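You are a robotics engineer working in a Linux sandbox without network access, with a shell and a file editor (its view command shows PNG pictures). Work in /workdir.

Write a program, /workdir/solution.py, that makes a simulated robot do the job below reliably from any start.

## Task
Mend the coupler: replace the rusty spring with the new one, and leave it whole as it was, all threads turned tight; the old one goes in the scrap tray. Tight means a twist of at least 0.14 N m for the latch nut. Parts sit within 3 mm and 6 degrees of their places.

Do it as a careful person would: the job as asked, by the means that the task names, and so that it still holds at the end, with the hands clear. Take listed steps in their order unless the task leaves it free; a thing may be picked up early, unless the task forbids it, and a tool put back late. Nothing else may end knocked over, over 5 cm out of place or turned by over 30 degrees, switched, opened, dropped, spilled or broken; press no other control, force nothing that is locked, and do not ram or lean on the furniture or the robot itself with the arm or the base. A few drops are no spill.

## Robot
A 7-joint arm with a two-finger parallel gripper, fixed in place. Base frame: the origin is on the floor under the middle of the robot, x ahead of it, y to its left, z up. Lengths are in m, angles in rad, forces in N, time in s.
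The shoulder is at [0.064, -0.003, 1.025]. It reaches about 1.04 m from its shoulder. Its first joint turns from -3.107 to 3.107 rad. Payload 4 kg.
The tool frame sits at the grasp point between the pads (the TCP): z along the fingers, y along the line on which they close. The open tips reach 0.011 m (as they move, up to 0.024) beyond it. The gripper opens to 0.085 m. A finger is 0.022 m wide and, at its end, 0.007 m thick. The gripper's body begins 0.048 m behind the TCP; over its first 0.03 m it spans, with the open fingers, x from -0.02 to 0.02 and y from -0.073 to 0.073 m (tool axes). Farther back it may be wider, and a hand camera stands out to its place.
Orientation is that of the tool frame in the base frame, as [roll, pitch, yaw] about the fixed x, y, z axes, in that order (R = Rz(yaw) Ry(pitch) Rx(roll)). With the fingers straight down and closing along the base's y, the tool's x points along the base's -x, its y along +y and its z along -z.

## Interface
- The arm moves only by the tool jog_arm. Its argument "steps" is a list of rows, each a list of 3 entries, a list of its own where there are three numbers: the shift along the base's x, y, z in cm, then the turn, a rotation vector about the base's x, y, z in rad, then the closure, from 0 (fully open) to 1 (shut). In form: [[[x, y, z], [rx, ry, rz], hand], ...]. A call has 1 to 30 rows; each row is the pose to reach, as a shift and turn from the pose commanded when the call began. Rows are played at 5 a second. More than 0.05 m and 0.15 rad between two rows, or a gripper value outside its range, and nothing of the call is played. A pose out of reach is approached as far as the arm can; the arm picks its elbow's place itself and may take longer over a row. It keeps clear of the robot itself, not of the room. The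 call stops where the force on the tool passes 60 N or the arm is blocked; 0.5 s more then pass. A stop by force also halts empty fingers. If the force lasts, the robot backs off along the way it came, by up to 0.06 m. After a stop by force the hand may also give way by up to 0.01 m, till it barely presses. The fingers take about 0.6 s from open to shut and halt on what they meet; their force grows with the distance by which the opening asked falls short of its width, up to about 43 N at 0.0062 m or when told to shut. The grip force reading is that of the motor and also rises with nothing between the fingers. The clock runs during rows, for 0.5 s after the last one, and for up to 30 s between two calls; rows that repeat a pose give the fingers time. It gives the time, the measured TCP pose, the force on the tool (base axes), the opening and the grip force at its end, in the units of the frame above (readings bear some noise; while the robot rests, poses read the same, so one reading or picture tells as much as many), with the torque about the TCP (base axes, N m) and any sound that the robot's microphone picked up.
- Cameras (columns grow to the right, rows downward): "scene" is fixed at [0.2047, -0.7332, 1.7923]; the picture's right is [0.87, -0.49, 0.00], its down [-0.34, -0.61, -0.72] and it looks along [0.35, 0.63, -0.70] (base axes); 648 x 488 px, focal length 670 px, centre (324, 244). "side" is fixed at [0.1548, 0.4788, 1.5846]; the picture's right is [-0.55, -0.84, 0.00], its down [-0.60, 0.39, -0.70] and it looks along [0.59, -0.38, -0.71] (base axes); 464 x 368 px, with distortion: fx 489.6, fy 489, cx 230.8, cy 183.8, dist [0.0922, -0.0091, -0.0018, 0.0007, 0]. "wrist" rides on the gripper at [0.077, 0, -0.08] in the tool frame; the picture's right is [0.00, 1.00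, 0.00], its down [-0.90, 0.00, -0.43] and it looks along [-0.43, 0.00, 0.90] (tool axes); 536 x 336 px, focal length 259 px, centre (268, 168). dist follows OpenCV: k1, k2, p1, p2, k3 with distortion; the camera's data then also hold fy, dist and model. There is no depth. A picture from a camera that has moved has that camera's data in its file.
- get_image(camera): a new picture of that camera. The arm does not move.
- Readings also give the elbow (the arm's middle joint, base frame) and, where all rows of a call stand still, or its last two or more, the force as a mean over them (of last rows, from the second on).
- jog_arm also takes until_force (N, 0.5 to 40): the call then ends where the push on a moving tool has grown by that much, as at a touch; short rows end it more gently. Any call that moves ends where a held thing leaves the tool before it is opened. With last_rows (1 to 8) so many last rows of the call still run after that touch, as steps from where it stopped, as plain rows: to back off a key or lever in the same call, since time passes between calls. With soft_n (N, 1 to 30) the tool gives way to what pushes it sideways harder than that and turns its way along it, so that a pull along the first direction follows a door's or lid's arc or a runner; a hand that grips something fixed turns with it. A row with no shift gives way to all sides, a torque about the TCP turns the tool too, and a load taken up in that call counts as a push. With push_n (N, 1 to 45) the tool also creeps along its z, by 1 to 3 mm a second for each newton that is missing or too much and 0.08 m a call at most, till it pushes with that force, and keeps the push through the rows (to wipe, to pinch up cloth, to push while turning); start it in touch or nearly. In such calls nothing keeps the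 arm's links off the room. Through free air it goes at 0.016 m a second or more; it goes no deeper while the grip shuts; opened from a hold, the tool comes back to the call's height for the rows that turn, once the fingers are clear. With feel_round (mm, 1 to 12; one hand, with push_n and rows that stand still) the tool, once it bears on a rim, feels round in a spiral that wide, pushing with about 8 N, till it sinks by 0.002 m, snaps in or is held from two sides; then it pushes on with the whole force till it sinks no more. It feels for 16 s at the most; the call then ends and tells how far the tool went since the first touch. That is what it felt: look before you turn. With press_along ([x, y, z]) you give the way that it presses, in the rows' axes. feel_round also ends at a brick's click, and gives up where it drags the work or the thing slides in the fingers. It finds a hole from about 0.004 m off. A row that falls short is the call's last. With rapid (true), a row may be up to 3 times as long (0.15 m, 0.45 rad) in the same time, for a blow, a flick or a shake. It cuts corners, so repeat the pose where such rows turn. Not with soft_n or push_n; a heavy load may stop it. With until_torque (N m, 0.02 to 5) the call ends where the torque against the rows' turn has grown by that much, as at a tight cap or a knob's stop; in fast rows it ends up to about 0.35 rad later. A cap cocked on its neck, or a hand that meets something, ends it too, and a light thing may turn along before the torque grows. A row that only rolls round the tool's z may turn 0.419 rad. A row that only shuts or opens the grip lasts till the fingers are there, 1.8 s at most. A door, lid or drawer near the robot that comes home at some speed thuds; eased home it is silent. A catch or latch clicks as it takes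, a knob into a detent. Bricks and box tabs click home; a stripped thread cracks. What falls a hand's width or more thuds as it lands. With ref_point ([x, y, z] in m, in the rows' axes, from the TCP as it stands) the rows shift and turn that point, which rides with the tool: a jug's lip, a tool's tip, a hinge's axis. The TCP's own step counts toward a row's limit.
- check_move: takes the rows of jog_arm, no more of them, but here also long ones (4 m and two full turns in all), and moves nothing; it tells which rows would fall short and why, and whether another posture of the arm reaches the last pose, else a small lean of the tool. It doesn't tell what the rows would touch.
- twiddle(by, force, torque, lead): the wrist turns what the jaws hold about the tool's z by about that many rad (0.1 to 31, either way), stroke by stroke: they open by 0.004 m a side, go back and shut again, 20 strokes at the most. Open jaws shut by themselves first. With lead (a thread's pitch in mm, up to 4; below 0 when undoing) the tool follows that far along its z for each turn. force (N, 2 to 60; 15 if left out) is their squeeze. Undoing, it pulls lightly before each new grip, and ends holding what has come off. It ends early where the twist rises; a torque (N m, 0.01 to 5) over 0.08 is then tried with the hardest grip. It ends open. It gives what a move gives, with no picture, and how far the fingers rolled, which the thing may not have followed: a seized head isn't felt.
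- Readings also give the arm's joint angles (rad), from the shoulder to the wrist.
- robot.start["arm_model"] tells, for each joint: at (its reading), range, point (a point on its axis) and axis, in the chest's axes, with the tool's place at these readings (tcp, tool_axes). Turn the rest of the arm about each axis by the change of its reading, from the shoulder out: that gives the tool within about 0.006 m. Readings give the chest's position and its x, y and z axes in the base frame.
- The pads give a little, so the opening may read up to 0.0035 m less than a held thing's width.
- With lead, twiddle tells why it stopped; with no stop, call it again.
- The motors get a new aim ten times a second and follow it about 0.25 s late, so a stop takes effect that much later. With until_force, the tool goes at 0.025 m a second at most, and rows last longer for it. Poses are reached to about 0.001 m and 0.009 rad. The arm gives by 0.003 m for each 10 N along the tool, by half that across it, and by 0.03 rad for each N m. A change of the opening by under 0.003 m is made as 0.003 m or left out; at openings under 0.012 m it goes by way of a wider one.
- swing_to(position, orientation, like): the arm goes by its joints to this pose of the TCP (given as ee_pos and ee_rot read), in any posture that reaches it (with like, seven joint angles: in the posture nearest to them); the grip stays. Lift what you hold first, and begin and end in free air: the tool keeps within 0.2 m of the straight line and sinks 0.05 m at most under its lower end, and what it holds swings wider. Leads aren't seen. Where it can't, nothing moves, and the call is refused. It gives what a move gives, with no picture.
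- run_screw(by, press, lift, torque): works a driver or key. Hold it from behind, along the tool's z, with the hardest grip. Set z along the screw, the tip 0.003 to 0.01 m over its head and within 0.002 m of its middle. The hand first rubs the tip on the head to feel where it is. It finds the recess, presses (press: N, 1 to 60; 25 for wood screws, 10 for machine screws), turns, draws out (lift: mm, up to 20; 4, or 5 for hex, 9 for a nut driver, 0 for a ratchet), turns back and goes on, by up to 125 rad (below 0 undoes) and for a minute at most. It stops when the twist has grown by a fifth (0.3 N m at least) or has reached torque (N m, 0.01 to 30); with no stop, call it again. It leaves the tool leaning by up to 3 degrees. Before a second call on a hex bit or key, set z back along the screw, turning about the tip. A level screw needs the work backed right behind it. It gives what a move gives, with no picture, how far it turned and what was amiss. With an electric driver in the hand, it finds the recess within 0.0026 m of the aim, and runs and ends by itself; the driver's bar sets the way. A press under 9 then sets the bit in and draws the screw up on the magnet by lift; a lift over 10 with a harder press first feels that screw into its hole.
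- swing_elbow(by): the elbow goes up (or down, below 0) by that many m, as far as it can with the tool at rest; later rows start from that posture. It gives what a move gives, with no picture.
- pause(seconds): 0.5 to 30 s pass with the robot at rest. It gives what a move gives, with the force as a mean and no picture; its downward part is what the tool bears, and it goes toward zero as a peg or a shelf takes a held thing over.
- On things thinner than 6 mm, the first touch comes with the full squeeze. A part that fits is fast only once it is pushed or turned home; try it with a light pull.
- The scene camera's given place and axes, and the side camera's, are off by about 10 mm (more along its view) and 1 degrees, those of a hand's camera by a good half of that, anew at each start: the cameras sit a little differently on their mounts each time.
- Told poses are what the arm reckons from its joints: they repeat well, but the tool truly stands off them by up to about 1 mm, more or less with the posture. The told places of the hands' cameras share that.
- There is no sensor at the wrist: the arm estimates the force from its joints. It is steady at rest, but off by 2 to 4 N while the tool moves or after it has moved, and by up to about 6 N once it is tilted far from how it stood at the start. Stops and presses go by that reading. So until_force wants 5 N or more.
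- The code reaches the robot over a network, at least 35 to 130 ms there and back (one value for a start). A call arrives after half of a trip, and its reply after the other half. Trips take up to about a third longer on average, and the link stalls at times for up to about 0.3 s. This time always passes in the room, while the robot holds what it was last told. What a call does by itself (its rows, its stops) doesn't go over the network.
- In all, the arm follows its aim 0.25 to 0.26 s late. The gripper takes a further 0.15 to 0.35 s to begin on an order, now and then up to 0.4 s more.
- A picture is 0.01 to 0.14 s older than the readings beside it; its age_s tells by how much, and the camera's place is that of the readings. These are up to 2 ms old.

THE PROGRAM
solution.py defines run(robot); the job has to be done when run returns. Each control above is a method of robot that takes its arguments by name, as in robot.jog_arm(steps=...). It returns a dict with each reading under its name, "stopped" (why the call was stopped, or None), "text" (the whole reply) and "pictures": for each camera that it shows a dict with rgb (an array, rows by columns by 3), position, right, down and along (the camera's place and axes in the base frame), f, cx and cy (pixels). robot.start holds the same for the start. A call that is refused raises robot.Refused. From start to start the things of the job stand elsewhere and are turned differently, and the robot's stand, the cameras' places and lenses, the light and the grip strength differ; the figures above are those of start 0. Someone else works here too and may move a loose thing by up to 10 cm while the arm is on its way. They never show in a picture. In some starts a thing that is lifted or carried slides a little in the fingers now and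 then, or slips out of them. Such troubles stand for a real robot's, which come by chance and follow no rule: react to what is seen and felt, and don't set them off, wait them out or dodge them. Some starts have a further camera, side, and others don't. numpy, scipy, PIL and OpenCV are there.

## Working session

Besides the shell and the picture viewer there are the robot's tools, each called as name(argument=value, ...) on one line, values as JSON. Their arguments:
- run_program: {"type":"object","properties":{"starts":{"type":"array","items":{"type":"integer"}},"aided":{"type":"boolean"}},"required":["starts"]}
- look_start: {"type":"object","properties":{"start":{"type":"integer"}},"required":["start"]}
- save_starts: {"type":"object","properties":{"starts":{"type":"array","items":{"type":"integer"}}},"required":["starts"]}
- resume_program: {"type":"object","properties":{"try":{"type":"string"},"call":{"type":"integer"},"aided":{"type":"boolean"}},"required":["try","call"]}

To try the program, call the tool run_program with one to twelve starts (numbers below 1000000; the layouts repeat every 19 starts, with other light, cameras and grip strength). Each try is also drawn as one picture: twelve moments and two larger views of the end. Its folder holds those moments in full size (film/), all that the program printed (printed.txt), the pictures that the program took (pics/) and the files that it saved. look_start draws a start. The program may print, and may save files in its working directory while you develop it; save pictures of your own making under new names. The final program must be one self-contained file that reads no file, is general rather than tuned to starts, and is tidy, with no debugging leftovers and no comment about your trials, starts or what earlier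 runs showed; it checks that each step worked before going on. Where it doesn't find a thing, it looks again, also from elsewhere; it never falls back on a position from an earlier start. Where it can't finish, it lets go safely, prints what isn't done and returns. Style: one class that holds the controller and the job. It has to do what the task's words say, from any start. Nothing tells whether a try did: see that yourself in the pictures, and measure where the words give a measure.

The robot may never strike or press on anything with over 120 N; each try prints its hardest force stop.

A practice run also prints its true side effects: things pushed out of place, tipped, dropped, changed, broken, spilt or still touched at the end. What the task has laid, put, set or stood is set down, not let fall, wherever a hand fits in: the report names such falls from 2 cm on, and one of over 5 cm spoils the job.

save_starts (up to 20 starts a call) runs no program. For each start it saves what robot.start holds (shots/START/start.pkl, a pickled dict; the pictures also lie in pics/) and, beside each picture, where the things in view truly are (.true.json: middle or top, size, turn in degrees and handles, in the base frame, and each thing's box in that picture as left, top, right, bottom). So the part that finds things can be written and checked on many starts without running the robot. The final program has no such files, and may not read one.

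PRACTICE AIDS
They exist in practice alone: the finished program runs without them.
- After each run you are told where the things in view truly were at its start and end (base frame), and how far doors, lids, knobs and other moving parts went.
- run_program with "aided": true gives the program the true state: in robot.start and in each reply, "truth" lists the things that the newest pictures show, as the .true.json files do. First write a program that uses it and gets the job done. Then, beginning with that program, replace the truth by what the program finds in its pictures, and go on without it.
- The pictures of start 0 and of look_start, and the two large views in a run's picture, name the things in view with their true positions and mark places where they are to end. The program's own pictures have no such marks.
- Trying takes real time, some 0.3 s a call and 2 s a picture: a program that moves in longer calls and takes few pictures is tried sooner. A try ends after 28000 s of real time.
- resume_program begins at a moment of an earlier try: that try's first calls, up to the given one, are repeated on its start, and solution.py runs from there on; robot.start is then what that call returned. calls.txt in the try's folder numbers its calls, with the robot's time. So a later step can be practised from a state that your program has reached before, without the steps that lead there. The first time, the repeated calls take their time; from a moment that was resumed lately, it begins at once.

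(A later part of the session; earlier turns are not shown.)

```bash
cd /workdir && sed -n 420,690p src/c_job.py
```

```text
        self.doubt(part)
        raise InterruptedError(reason)

    def drag(self, part, pose, opening, tool, shift):
        """Press the fingers on a part that they have no room to take, and draw it toward the open."""
        self.rise()
        self.grip(opening)
        self.travel(shifted(tool, UP * 8 * MM))
        if self.feel_down(14 * MM):
            self.move(shifted(self.aim, shift), step=6 * MM, push_n=8)
        self.aim = self.tool
        self.places[part] = shifted(pose, shift)
        self.coupler_checked = False
        self.rise()
        self.grip(PARTS[part].opening + 10 * MM)

    def plan_drag(self, part, pose):
        """The opening, the tool pose and the shift for a drag: along the channel, or else out from before the stud, or off the base plate."""
        centre, top = middle(part, pose), at(middle(part, pose), highest(part, pose))
        x, y, z = carry(np.linalg.inv(self.stud), centre)
        ahead = min(x + 0.06, 0.09)
        ends = [(ahead, y * (x < 0.01)), (ahead, y), (x, math.copysign(0.02, y))] if z > -80 * MM else [(x, math.copysign(0.09, y))]
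        spread = {"nut": 3, "washer": 9, "clamp": 9}.get(part, 1)
        offsets = sorted(itertools.product((0, 6, -6, 9 + spread, -9 - spread), (0, 2 + spread, -2 - spread)), key=np.linalg.norm)
        presses = [(opening, tilted(tool_pose(top, azimuth), tilt) @ frame([side * MM, across * MM + (opening + 7 * MM) / 2 * (opening > 0), -tip_reach(opening)]))
                   for side, across in offsets for opening in np.array([0, 22, 30, 40, 60]) * MM
                   for tilt in (0.0, 0.2, -0.2, 0.45) for azimuth in yaw_of(self.stud) + np.arange(8) * math.pi / 4]
        for shift in (carry(self.stud, [*end, z]) - centre for end in ends):
            gaps = [self.gap(tool, opening, shifts=np.linspace(0, shift, 7)).min() if reachable(tool) and self.gap(tool, opening) > 0 else -1.0
                    for opening, tool in presses]
            if max(gaps) > 0 and np.linalg.norm(shift) > 8 * MM:
                return *presses[np.argmax(np.minimum(gaps, 3 * MM))], shift
        raise LookupError(f"the hand has no room to take the {part}")

    def grip_azimuths(self, part, pose):
        """Where the camera may point so that the fingers close on the part's flanks."""
        if part == "clamp":
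            return [] if self.astray(part) else [yaw_of(pose)]
        if not standing(pose):
            azimuth = math.atan2(pose[1, 2], pose[0, 2])
            return [azimuth, azimuth + math.pi]
        return [bearing(pose[:3, 3]), *(yaw_of(self.stud) + np.arange(24) * math.pi / 12)]

    def plan_grip(self, part, pose):
        """A grip with room for the hand: one that turns a fallen part, or else one on its flanks, or else any that gets it out."""
        barred = [line for place, line in self.blocked if apart(place, middle(part, pose)) < 8 * MM]

        def room(tool):
            if any(abs(tool[:3, 1] @ line) > 0.9 for line in barred):
                return -math.inf
            opening = opening_for(part, pose, tool)
            gap = self.gap(tool, opening) if reachable(tool, UP * 5 * MM) else -math.inf
            return min(gap, self.gap(tool, opening - 10 * MM), 8 * MM) if gap > 0 else gap

        def worth(tool):
            twist = abs(wrap(azimuth_and_lean(tool)[0] - yaw_of(self.stud)))
            side, _, depth = carry(np.linalg.inv(tool) @ pose, solid(part)).mean(0)
            line = np.abs(tool[:3, 1] @ pose[:3, :3])
            askew = MM * (20 * math.sqrt(abs(1 - line.max())) + 6 * line[2] + 2 * line[0]) + 0.3 * depth if part == "clamp" else 0.0
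            return room(tool) - 0.4 * abs(side) - askew - MM * (twist / 2 + 2 * (abs(tilt_of(tool)) > 0.01) + 4 * abs(tilt_of(tool)))

        flanks = self.grip_azimuths(part, pose)
        turning = [tool for tool in turning_grips(part, pose, flanks) if part != "clamp" and self.gap(tool, PARTS[part].opening, part) > 0]
        straight = plain_grips(part, pose, flanks, (0,))
        all_round = yaw_of(self.stud) + np.arange(16) * math.pi / 8
        cramped = box_grips(pose) if part == "clamp" else plain_grips(part, pose, all_round, np.array([0, 4, -4, 7, -7]) * MM)
        for grips, needed in ((turning, 5 * MM), (straight, 3 * MM), (cramped, 0.0)):
            best = max(grips, key=worth, default=None)
            if best is not None and room(best) > needed:
                return best
        return None

    def put_aside(self):
        """Put the held part on bare bench top: turned toward upright if the grip allows, and if it can be, with room for any further turn."""
        part, hold = self.held, self.hold
        turned = righting_tilt(part, hold, self.tilt)
        for tilt, look_ahead in ((turned, True), (turned, False), (self.tilt, False)):
            options = []
            for azimuth in yaw_of(self.stud) + np.array(sorted(range(-7, 9), key=abs)) * math.pi / 8:
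                tool = placing_pose(part, hold, np.zeros(3), azimuth, tilt)
                options.append((tool, next_grips(part, tool @ hold, azimuth) if look_ahead else []))
            goal = self.parking_pose(part, options)
            if goal is not None:
                return self.set_down(goal)
        raise LookupError(f"there is no room to put the {part} down")

    def set_down(self, goal):
        """Lower the held part till it bears, with the tool near this pose, and let go."""
        part = self.held
        self.travel(within_reach(shifted(goal, UP * 40 * MM)))
        near = within_reach(shifted(goal, UP * (SLIDE + 4 * MM)))
        if self.move(near, step=5 * MM, until_force=6) and self.move(near, step=3 * MM, until_force=8):
            self.chart.room = np.minimum(self.chart.room, apart(self.chart.points, goal[:3, 3]))
            raise InterruptedError(f"something is in the place for the {part}")
        if not self.feel_down(2 * SLIDE + 10 * MM, step=3 * MM):
            raise InterruptedError(f"nothing bore the {part}")
        self.release()

    def release(self):
        part, self.held = self.held, None
        self.places[part] = self.tool @ self.hold
        self.grip(min(self.reading["gripper_width"] + 12 * MM, FULL_OPENING))
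        self.rise()

    def stud_pose(self):
        """The tool pose that stands the held part on top of the stud, or None where the grip does not allow that."""
        tool = tilted(tool_pose(np.zeros(3), yaw_of(self.stud)), self.tilt)
        tool = shifted(tool, self.stud[:3, 3] - (tool @ self.hold)[:3, 3])
        if abs(self.tilt) < 0.04:
            return tool if self.held != "clamp" or np.trace((self.stud.T @ tool @ self.hold)[:3, :3]) > 2.99 else None
        seated = shifted(tool, UP * PARTS[self.held].seat)
        fits = self.held == "new spring" and abs(self.tilt) < 0.32 and reachable(seated) and self.gap(seated, PARTS[self.held].opening) > 2 * MM
        return tool if fits else None

    def put_on_stud(self):
        """Thread the held part over the stud, feeling round where it lands on the top, and lower it to its seat."""
        part = self.held
        goal = self.stud_pose()
        self.travel(raised(goal, self.travel_z()), settle=True)
        doubt = SLIDE
        if part == "nut":
            goal = shifted(goal, UP * self.measure_slide())
            doubt = 0.0
        rings = [radius * MM * heading(yaw_of(self.stud) + angle) for radius in (2.2, 4.2) for angle in np.array([1, 4, 0, 3, 2, 5]) * math.pi / 3]
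        for offset in [np.zeros(3)] + rings:
            self.move(shifted(goal, offset + UP * (3 * MM + doubt)))
            if not self.feel_down(9 * MM + 2 * doubt, 8):
                break
            goal, doubt = raised(goal, self.tool[2, 3] + MM), 0.0
            self.move(shifted(self.aim, UP * 4 * MM))
        else:
            raise InterruptedError(f"the {part} did not go over the stud")
        rest = THREAD_START if part == "nut" else PARTS[part].seat
        for force in (6, 10):
            self.feel_down(self.tool[2, 3] - goal[2, 3] - rest + doubt + 8 * MM, force, 4 * MM)
            if self.tool[2, 3] < goal[2, 3] + rest + 2 * MM:
                break
        if self.tool[2, 3] > goal[2, 3] + rest + SLIDE + 3 * MM:
            raise InterruptedError(f"the {part} stuck on the stud")
        self.release()
        self.places[part] = shifted(self.stud, UP * rest)
        if part != "new spring":
            self.doubt(part)
        if part == "clamp":
            self.doubt_rider(self.stud[:3, 3])

    def measure_slide(self):
        """How far the held part has slid toward the fingertips."""
        view = self.look()
        view.hidden[:] = 0
        fits = [fit_outline(view, [(self.held, 0)], view.tool @ shifted(self.hold, UP * slide), [0.5 * MM, 0.5 * MM, 4 * MM, 0.01, 0.03, 0.01])
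                for slide in np.linspace(-SLIDE, SLIDE, 5)]
        pose, share, _ = max(fits, key=lambda fit: fit[1])
        return (np.linalg.inv(view.tool) @ pose)[2, 3] - self.hold[2, 3] if share > 0.5 else 0.0

    def let_go(self):
        """Put down whatever is held, in the open or else right where it is, and take the hand up."""
        for _ in range(3):
            with contextlib.suppress(*self.troubles):
                if self.held:
                    self.put_aside()
        with contextlib.suppress(*self.troubles):
            if self.held:
                part = self.held
                self.feel_down(self.tool[2, 3] - self.bench_z, step=4 * MM)
                self.release()
                self.doubt(part)
            self.grip(min(self.reading["gripper_width"] + 12 * MM, FULL_OPENING))
            self.rise()

    # ------------------------------------------------------------ looking
    def picture(self, camera):
        return self.robot.get_image(camera=camera)["pictures"][camera]

    def look(self):
        picture = self.picture("wrist")
        if self.stud is None:
            self.gains = colour_gains(picture)
        view = make_view(picture, self.gains)
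        view.tool, view.opening = self.tool, self.reading["gripper_width"]
        view.told = self.tool @ self.camera_in_tool
        view.pose = nudge(view.told, self.mount)
        view.hidden = shade(view, finger_solids(view.tool, view.opening))
        return view

    def overview(self, place, back):
        """Look straight down from high up, with the TCP so much nearer to the shoulder than the place."""
        position = at(place - back * heading(bearing(place)), self.bench_z + 0.35)
        self.rise(position[2])
        self.move(within_reach(tool_pose(position, bearing(place), outward_lean(place, 0.44))), settle=True)
        return self.look()

    def sight(self, view, part):
        """Where a view may show the loose part, as pairs of a score and a pose, best first."""
        steel, body = self.cover(view, COUPLER), self.cover(view, COUPLER[1:])
        others = {other: pose for other, pose in self.places.items() if other not in (part, "clamp")}
        if "clamp" in self.places and part != "washer":
            others.setdefault("washer", shifted(self.places["clamp"], UP * PARTS["clamp"].height))
        covered = self.cover(view, COUPLER[-1:]) | shade(view, [carry(pose, solid(other)) for other, pose in others.items()])
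        scale = pixels_per_metre(view, on_level(view, view.lens[:2, 2], self.bench_z + 0.02))
        layers, likely = cues(view, part, steel, scale)
        taken = [middle(other, pose) for other, pose in others.items()] + [self.stud[:3, 3]] + [carry(self.stud, BOWL)] * (part == "washer")
        taken += [place for place in self.misses if np.sum(apart(self.misses, place) < 12 * MM) > 3]
        places = (self.support(view, pixel, body[pixel[1], pixel[0]]) for pixel in peaks(likely * (covered == 0), 6 * MM * scale, 0.05))
        places = itertools.islice((place for place in places if place is not None and apart(taken, place).min() > 12 * MM), 14)
        found = [match(view, layers, part, resting_poses(part, place), 10 * MM) for place in places]
        return sorted(((score, pose) for pose, score in found if apart(taken, middle(part, pose)).min() > 12 * MM), key=lambda item: -item[0])

    def support(self, view, pixel, on_body):
        """The point on the surface under a part that shows at this pixel, or None where none can rest or be told from glints."""
        clamp = self.places.get("clamp")
        if clamp is not None:
            place = on_level(view, pixel, highest("clamp", clamp))
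            if np.all(np.abs(carry(np.linalg.inv(clamp), place) - CLAMP_MIDDLE)[:2] < CLAMP_HALF[:2]):
                return place
        for start, end, half, level in [BESIDE_CLAMP] * bool(self.on_stud("clamp")) + list(LEDGES[:2] if on_body else LEDGES):
            place = on_level(view, pixel, self.stud[2, 3] + level + 9 * MM) - 9 * MM * UP
            x, y, _ = carry(np.linalg.inv(self.stud), place)
            if start < x < end and abs(y) < half:
                return place if view.pose[2, 3] < self.bench_z + 0.3 or level < -0.1 else None
        place = on_level(view, pixel, self.bench_z + 10 * MM) - 10 * MM * UP
        if on_body or apart(place, self.stud[:3, 3]) > 0.45 or self.charted(self.chart.depth, place[None])[0] > 10 * MM:
            return None
        trays = plan_view(view, np.maximum(tint(view, "blue"), tint(view, "red")), place, 0.04, 4 * MM)[0]
        return place + UP * TRAY_FLOOR * (trays.mean() > 0.3)

    def look_at(self, place):
        """Look at a place from as low as the hand can pass, with the camera nearly over it."""
        tools = (within_reach(tool_pose(at(place - 20 * MM * heading(azimuth), self.travel_z() + lift), azimuth))
                 for lift in np.arange(6) * 0.04 for azimuth in yaw_of(self.stud) + np.array([0, 1, -1, 2]) * math.pi / 2)
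        for tool in tools:
            if self.gap(tool, self.opening) > 8 * MM:
                break
        self.travel(tool, direct=True)
        return self.look()

    def look_at_stud(self):
        """Look down on the stud, always from the same place over it, and follow the coupler if that has been pushed."""
        for _ in range(3):
            self.travel(within_reach(tool_pose(self.stud[:3, 3] + UP * 40 * MM, yaw_of(self.stud))), settle=True)
            self.grip(60 * MM)
            view = self.look()
            self.first_sight = self.first_sight or (view, self.stud)
            stud = track_coupler(*self.first_sight, view, self.stud)
            if stud is None or apart(*(carry(one, [[0, 0, 0], [0.04, 0, 0]]) for one in (stud, self.stud))).max() < 1.2 * MM:
                break
            change = stud @ np.linalg.inv(self.stud)
            self.places.update({part: change @ pose for part, pose in self.places.items() if self.on_coupler(part, pose)})
            self.stud = stud
        self.coupler_checked = True
        return view

    def survey(self, expected):
        """Views of a place, then along the coupler, along its sides and from high up."""
        yield self.look_at(expected)
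        self.grip(FULL_OPENING)
        for x, y in ((0.06, 0), (-0.05, 0), (-0.16, 0), (-0.03, 0.09), (0.13, 0.09), (0.19, 0), (0.13, -0.09), (-0.03, -0.09)):
            yield self.look_at(carry(self.stud, [x, y, 0]))
        for x in (0.0, -0.2, 0.2):
            yield self.overview(carry(self.stud, [x, 0, 0]), 0.1)

    def locate(self, part):
        """Find a part that is not on the stud."""
        self.doubt(part)
        pose = self.seek_clamp() if part == "clamp" else self.seek(part)
        if pose is None:
            raise LookupError(f"the {part} was not found")
        self.settle(part, pose)
        return pose

    def seek(self, part):
```

```bash
cd /workdir && sed -n 690,948p src/c_job.py
```

```text
    def seek(self, part):
        """A small part's pose, or None. Each sighting is checked from right above: clear ones at once, faint ones after the last view."""
        expected, sure, sightings = self.doubtful[part], PARTS[part].score, []
        for view in itertools.chain(self.survey(expected), [None]):
            sightings = sorted(sightings + (self.sight(view, part) if view else []), key=lambda item: -item[0])
            while sightings and sightings[0][0] > sure + (0.08 if view else -0.12):
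                best, place = sightings[0], middle(part, sightings[0][1])
                sightings = [item for item in sightings if apart(middle(part, item[1]), place) > 15 * MM]
                for score, pose in [best] if apart(place, expected) < 12 * MM else self.sight(self.look_at(place), part):
                    if score > sure and apart(middle(part, pose), place) < 25 * MM:
                        return pose
        return None

    def seek_clamp(self):
        """The clamp's pose, or None. Unless it lies flat on the bench where it is expected, it is looked at from three sides."""
        expected = self.doubtful["clamp"]
        for view in self.survey(expected):
            pose, score = match_clamp(view, at(expected, self.bench_z), 0.07)
            if score > PARTS["clamp"].score and expected[2] < self.bench_z + 20 * MM and not self.on_coupler("clamp", pose):
                pose = self.flat_clamp(view, nose_first([view], pose))
                if pose is not None:
                    return pose
            places = [place for place, _ in brass_patches(view, self.bench_z + 0.04) if apart(place, self.stud[:3, 3]) < 0.3]
            for place in sorted(places, key=lambda place: apart(place, expected)):
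                if self.charted(self.chart.depth, place[None])[0] > 10 * MM:
                    continue
                self.grip(FULL_OPENING)
                views = [self.look_at(carry(upright(place, yaw_of(self.stud)), offset)) for offset in ([0.03, 0.045, 0], [0.03, -0.045, 0], [-0.015, 0, 0])]
                pose = fit_box(views, place)
                if pose is not None:
                    floor = self.support(views[-1], project(views[-1], carry(pose, CLAMP_MIDDLE)), False)
                    low = floor is not None and pose[2, 2] > 0.93 and abs(carry(pose, at(CLAMP_MIDDLE, 0))[2] - floor[2]) < 8 * MM
                    flat = self.flat_clamp(views[-1], upright(at(pose[:3, 3], floor[2]), yaw_of(pose))) if low else None
                    return pose if flat is None else flat
        return None

    def flat_clamp(self, view, guess):
        """The clamp's pose if it lies flat near a guess. Out on the bench, a washer that should ride on it has to be over its hole."""
        pose = fit_flat(view, "clamp", guess)
        if pose is not None and "washer" not in {**self.places, **self.doubtful} and not self.on_coupler("clamp", pose):
            washer = fit_flat(view, "washer", shifted(pose, UP * PARTS["clamp"].height))
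            if washer is None or apart(washer[:3, 3], pose[:3, 3]) > 3.5 * MM:
                self.settle("clamp", pose)
                self.doubt_rider(pose[:3, 3])
                raise InterruptedError("the washer has left its place on the clamp")
        return pose

    def look_closely(self, part, pose):
        """The part's exact pose as seen from just above it, or None where it is no longer there."""
        if part == "clamp" and self.astray(part):
            return pose
        view = self.look()
        if part == "clamp":
            exact = fit_flat(view, part, pose)
            return pose if exact is None and match_clamp(view, pose[:3, 3], 0.06)[1] > PARTS[part].score else exact
        layers, _ = cues(view, part, self.cover(view, COUPLER), pixels_per_metre(view, pose[:3, 3]))
        place = at(middle(part, pose), lowest(part, pose))
        alike = [other for other in resting_poses(part, place) if other[:3, 2] @ pose[:3, 2] > 0.9]
        seen, score = match(view, layers, part, alike, 8 * MM)
        if score < PARTS[part].score - 0.1 or apart(seen[:3, 3], pose[:3, 3]) > 10 * MM:
            return None
        exact = fit_flat(view, part, seen) if seen[2, 2] > 0.9 else None
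        self.places[part] = seen if exact is None else exact
        return self.places[part]

    def cover(self, view, boxes):
        return shade(view, [carry(self.stud, box_corners(*box.T)) for box in boxes])

    # ------------------------------------------------------------ room
    def chart_bench(self, views):
        """Chart the bare bench top, and how far each place lies within something tall."""
        centre, half, pixel = at(self.stud[:3, 3], self.bench_z), 0.6, 4 * MM
        seen = 0
        for view in views:
            plan, points = plan_view(view, np.dstack([tint(view, name) for name in ("bench", "blue", "red")] + [view.hidden == 0]), centre, half, pixel)
            seen = np.maximum(seen, plan)
        local = carry(np.linalg.inv(self.stud), points)
        coupler = (np.abs(local[..., 0] - 0.02) < 0.16) & (np.abs(local[..., 1]) < 0.075)
        low = opened(seen[..., :3].max(2) > 0.5, 5) | coupler
        nearest_seen = distance_transform_edt(~opened(seen[..., 3] > 0.99, 5), return_indices=True)[1]
        tall = opened(~low, 13)[tuple(nearest_seen)]
        depth = distance_transform_edt(tall) - distance_transform_edt(~tall)
        self.chart = SimpleNamespace(points=points, pixel=pixel, room=distance_transform_edt(seen[..., 0] > 0.5) * pixel, depth=depth * pixel)

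    def charted(self, layer, points):
        cells = np.moveaxis(points - self.chart.points[0, 0], -1, 0)[1::-1] / self.chart.pixel
        return map_coordinates(layer, cells, order=1, mode="nearest")

    def gap(self, tool, opening, wanted=None, shifts=(0.0, 0.0, 0.0)):
        """The hand's least distance from the coupler and from tall things, which are taken to slope like the leaflet.

        Where the `wanted` part is named, low things and the other parts count too. With rows of
        `shifts` there is one distance for each shift of the tool.
        """
        shifts = np.asarray(shifts)[..., None, :]
        wrist = wrist_of(tool) + shifts
        forearm = wrist + np.array([[0.15], [0.3], [0.45]]) * (SHOULDER + 0.25 * UP - wrist) - 0.07 * UP
        points = np.concatenate([carry(tool, hand_points(opening)) + shifts, forearm], -2)
        local = carry(np.linalg.inv(self.stud), points)
        stacked = [carry(np.linalg.inv(self.stud) @ pose, solid(part)) for part, pose in self.places.items() if self.on_stud(part)]
        boxes = [*COUPLER, *((corners.min(0), corners.max(0)) for corners in stacked)]
        gaps = [outside(local, low, high) for low, high in boxes if local[..., 2].min() < high[2] + 20 * MM * (high[2] > -50 * MM)]
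        rise = points[..., 2] - self.bench_z
        gaps.append(np.maximum(0.46 * rise - 0.89 * self.charted(self.chart.depth, points), rise - 0.27))
        if self.tray:
            rim = (np.abs(carry(np.linalg.inv(self.tray.pose), points)[..., :2]) - self.tray.half).max(-1)
            gaps.append(np.maximum(np.abs(rim) - 3 * MM, rise - TRAY_RIM))
        if wanted:
            beside = np.maximum(self.charted(self.chart.room, points) - 4 * MM, rise - 28 * MM)
            gaps.append(np.where(apart(points, tool[:3, 3] + shifts) < 45 * MM, 1.0, beside))
            gaps += [np.linalg.norm(points - middle(part, pose), axis=-1) - PARTS[part].width for part, pose in self.places.items()
                     if part != wanted and not self.on_stud(part)]
        return np.min([gap.min(-1) for gap in gaps], 0)

    def parking_pose(self, part, options):
        """A roomy tool pose on bare bench top near the stud, or None.

        Each option is a tool pose for a part at the origin, and the grips of which one has to have room there later.
        """
        points, room = self.chart.points.reshape(-1, 3), self.chart.room.ravel()
        for place in [*self.doubtful.values(), *(pose[:3, 3] for pose in self.places.values())]:
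            room = np.minimum(room, apart(points, place) - 0.04)
        spare, away = room - PARTS[part].opening / 2 - 12 * MM, apart(points, carry(self.stud, [0.04, 0, 0]))
        free = (spare > 0) & (away < 0.4)
        points, merit = points[free], 0.4 * np.minimum(spare[free], 15 * MM) - 0.04 * away[free]
        merit -= 6 * MM * ~reachable(tool_pose(UP * 0.16, 0.0), points) + 0.1 * np.maximum(self.charted(self.chart.depth, points) + 0.065, 0)

        def gaps(tool, tried):
            return np.where(reachable(tool, tried + UP * 5 * MM), self.gap(tool, PARTS[part].opening + 10 * MM, part, tried), -1.0)

        best = (-math.inf, None)
        for tool, regrips in options:
            chosen = np.flatnonzero(reachable(tool, points + UP * 5 * MM) & (self.charted(self.chart.depth, points + at(wrist_of(tool), 0)) < 0.1))
            chosen = chosen[::len(chosen) // 250 + 1]
            if len(chosen):
                gap = np.minimum(gaps(tool, points[chosen]), np.max([gaps(regrip, points[chosen]) for regrip in regrips], 0) if regrips else math.inf)
                worth = np.minimum(gap, 15 * MM) + merit[chosen] - MM * abs(wrap(azimuth_and_lean(tool)[0] - yaw_of(self.stud)))
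                worth[gap < MM] = -math.inf
                best = max(best, (worth.max(), shifted(tool, points[chosen[np.argmax(worth)]])), key=lambda item: item[0])
            if best[0] > 10 * MM:
                break
        return best[1]

    def scrap_place(self):
        """A tool pose that puts the held spring in the scrap tray, which is looked at afresh."""
        last_seen = [self.tray.pose[:3, 3]] if self.tray else []
        views = itertools.chain((self.look_at(place) for place in last_seen),
                                (self.overview(place, 0.1) for place in last_seen + [carry(self.stud, [x, 0, 0]) for x in (0.25, 0.0, -0.25)]))
        self.tray = next(filter(None, (find_tray(view, self.bench_z) for view in views)), None)
        if not self.tray:
            raise LookupError("the scrap tray was not found")
        options = []
        for x, y, _ in box_corners((-1, 0, 1), (-1, 0, 1), (0,)):
            place = carry(self.tray.pose, [*(self.tray.half - 48 * MM) * (x, y), 0])
            options.append(within_reach(placing_pose(self.held, self.hold, place, yaw_of(self.stud), self.tilt)))
        return max(options, key=lambda tool: min(self.gap(tool, 35 * MM, self.held), 15 * MM) - 0.05 * np.linalg.norm(tool[:2, 2]) - 0.02 * apart(tool[:3, 3], self.tray.pose[:3, 3]))

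    # ------------------------------------------------------------ the arm
    def note(self, reading):
        self.reading = reading
        self.tool = frame(reading["ee_pos"], Rotation.from_euler("xyz", reading["ee_rot"]).as_matrix())
        return reading["stopped"] or ""

    def jog(self, poses, **options):
        """Play these tool poses; returns why the call stopped, if it did."""
        closure = 1 - self.opening / FULL_OPENING
        rows = [[(100 * (pose[:3, 3] - self.aim[:3, 3])).tolist(), turn_between(self.aim, pose).tolist(), closure] for pose in poses]
        stop = self.note(self.robot.jog_arm(steps=rows, **options))
        self.aim = poses[-1]
        if stop or (not options and np.linalg.norm(self.tool[:3, 3] - self.aim[:3, 3]) > 4 * MM):
            self.aim = self.tool
        elif not options:
            self.aim = frame(0.7 * self.aim[:3, 3] + 0.3 * self.tool[:3, 3], turn(0.3 * turn_between(self.aim, self.tool)) @ self.aim[:3, :3])
        if self.held and ("left the tool" in stop or self.reading["gripper_width"] < LEAST_WIDTH):
            part, self.held = self.held, None
            self.doubtful[part] = middle(part, self.tool @ self.hold)
            if part == "clamp":
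                self.doubt_rider(self.doubtful[part])
            raise InterruptedError(f"the {part} slipped out of the fingers")
        return stop

    def path(self, goals, step):
        """Poses on straight lines through these goals, turning the way that the last joint allows."""
        poses, start = [], self.aim
        roll = self.reading["joint angles"][6]
        for goal in goals:
            (azimuth, lean), (azimuth_to, lean_to) = azimuth_and_lean(start), azimuth_and_lean(goal)
            shift, spin = goal[:3, 3] - start[:3, 3], wrap(azimuth_to - azimuth)
            roll -= wrap(bearing(wrist_of(goal)) - bearing(wrist_of(start)))
            if abs(roll + spin) > 2.9 and abs(spin) > 0.3:
                spin = wrap(roll + spin) - roll
            roll += spin
            count = max(1, math.ceil(max(np.linalg.norm(shift) / step, (abs(spin) + np.linalg.norm(lean_to - lean)) / 0.14)))
            poses += [tool_pose(start[:3, 3] + shift * k, azimuth + spin * k, lean + (lean_to - lean) * k) for k in np.arange(1, count + 1) / count]
            poses += [goal] * (goal is not goals[-1])
            start = goal
        return poses

    def move(self, *goals, step=0.04, settle=False, **options):
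        """Go through these poses; returns why it stopped, if it did."""
        poses = self.path(goals, step) + [goals[-1]] * settle
        for first in range(0, len(poses), 22):
            stop = self.jog(poses[first:first + 22], **options)
            if stop and options:
                return stop
            if stop or (np.linalg.norm(self.tool[:3, 3] - poses[first:first + 22][-1][:3, 3]) > 15 * MM and "push_n" not in options):
                raise InterruptedError(f"the arm was held up ({stop or 'out of reach'})")
        return ""

    def travel_z(self):
        """The TCP's height at which the fingers and what they hold pass over the stud."""
        hang = np.linalg.norm(carry(self.hold, solid(self.held)) * (0.3, 0, 1), axis=1).max() + SLIDE + 4 * MM if self.held else 0.0
        return self.bench_z + STUD_TOP + max(hang, 40 * MM)

    def unwind(self):
        """Bring the arm, high above the bench, into the posture that has its elbow up and its joints in mid-range."""
        self.rise(self.bench_z + 0.42)
        position = self.aim[:3, 3]
        orientation = Rotation.from_matrix(tool_pose(position, bearing(position))[:3, :3]).as_euler("xyz")
        with contextlib.suppress(self.robot.Refused):
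            self.note(self.robot.swing_to(position=position.tolist(), orientation=orientation.tolist(),
                                          like=[bearing(position), 0.3, 0.0, 1.4, 0.0, 1.5, 0.0]))
            self.aim = self.tool

    def rise(self, z=0.0):
        z = max(z, self.travel_z())
        if self.aim[2, 3] < z - 2 * MM:
            self.move(within_reach(raised(self.aim, z)))

    def travel(self, goal, direct=False, settle=False):
        """Go up as far as the hand needs, across and down to a pose; with `direct`, a small change of pose is made at once."""
        goals = []
        if apart(goal[:3, 3], self.aim[:3, 3]) > (30 * MM if direct else 3 * MM) or np.linalg.norm(turn_between(self.aim, goal)) > 0.2:
            for z in self.travel_z() + np.arange(8) * 0.03:
                ends = [within_reach(raised(end, max(z, end[2, 3]))) for end in (self.aim, goal)]
                across = self.path(ends, 0.03)[len(self.path(ends[:1], 0.03)):]
                if min(self.gap(pose, self.opening) for pose in across) > 6 * MM:
                    break
            goals = [high for high, end in zip(ends, (self.aim, goal)) if high[2, 3] > end[2, 3] + 3 * MM]
        self.move(*goals, goal, settle=settle or direct)

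    def feel_down(self, depth, force=5, step=2 * MM):
        """Lower the tool gently; tells whether it met something."""
        goal = shifted(self.aim, -UP * depth)
        if self.move(goal, step=step, until_force=force):
            return True
        borne = self.tool[2, 3] > goal[2, 3] + 2 * MM
        if borne:
            self.jog([raised(goal, self.tool[2, 3])])
        return borne

    def grip(self, opening):
        if opening != self.opening:
            self.opening = opening
            self.jog([self.aim])


def run(robot):
    CouplerRepair(robot).run()
```

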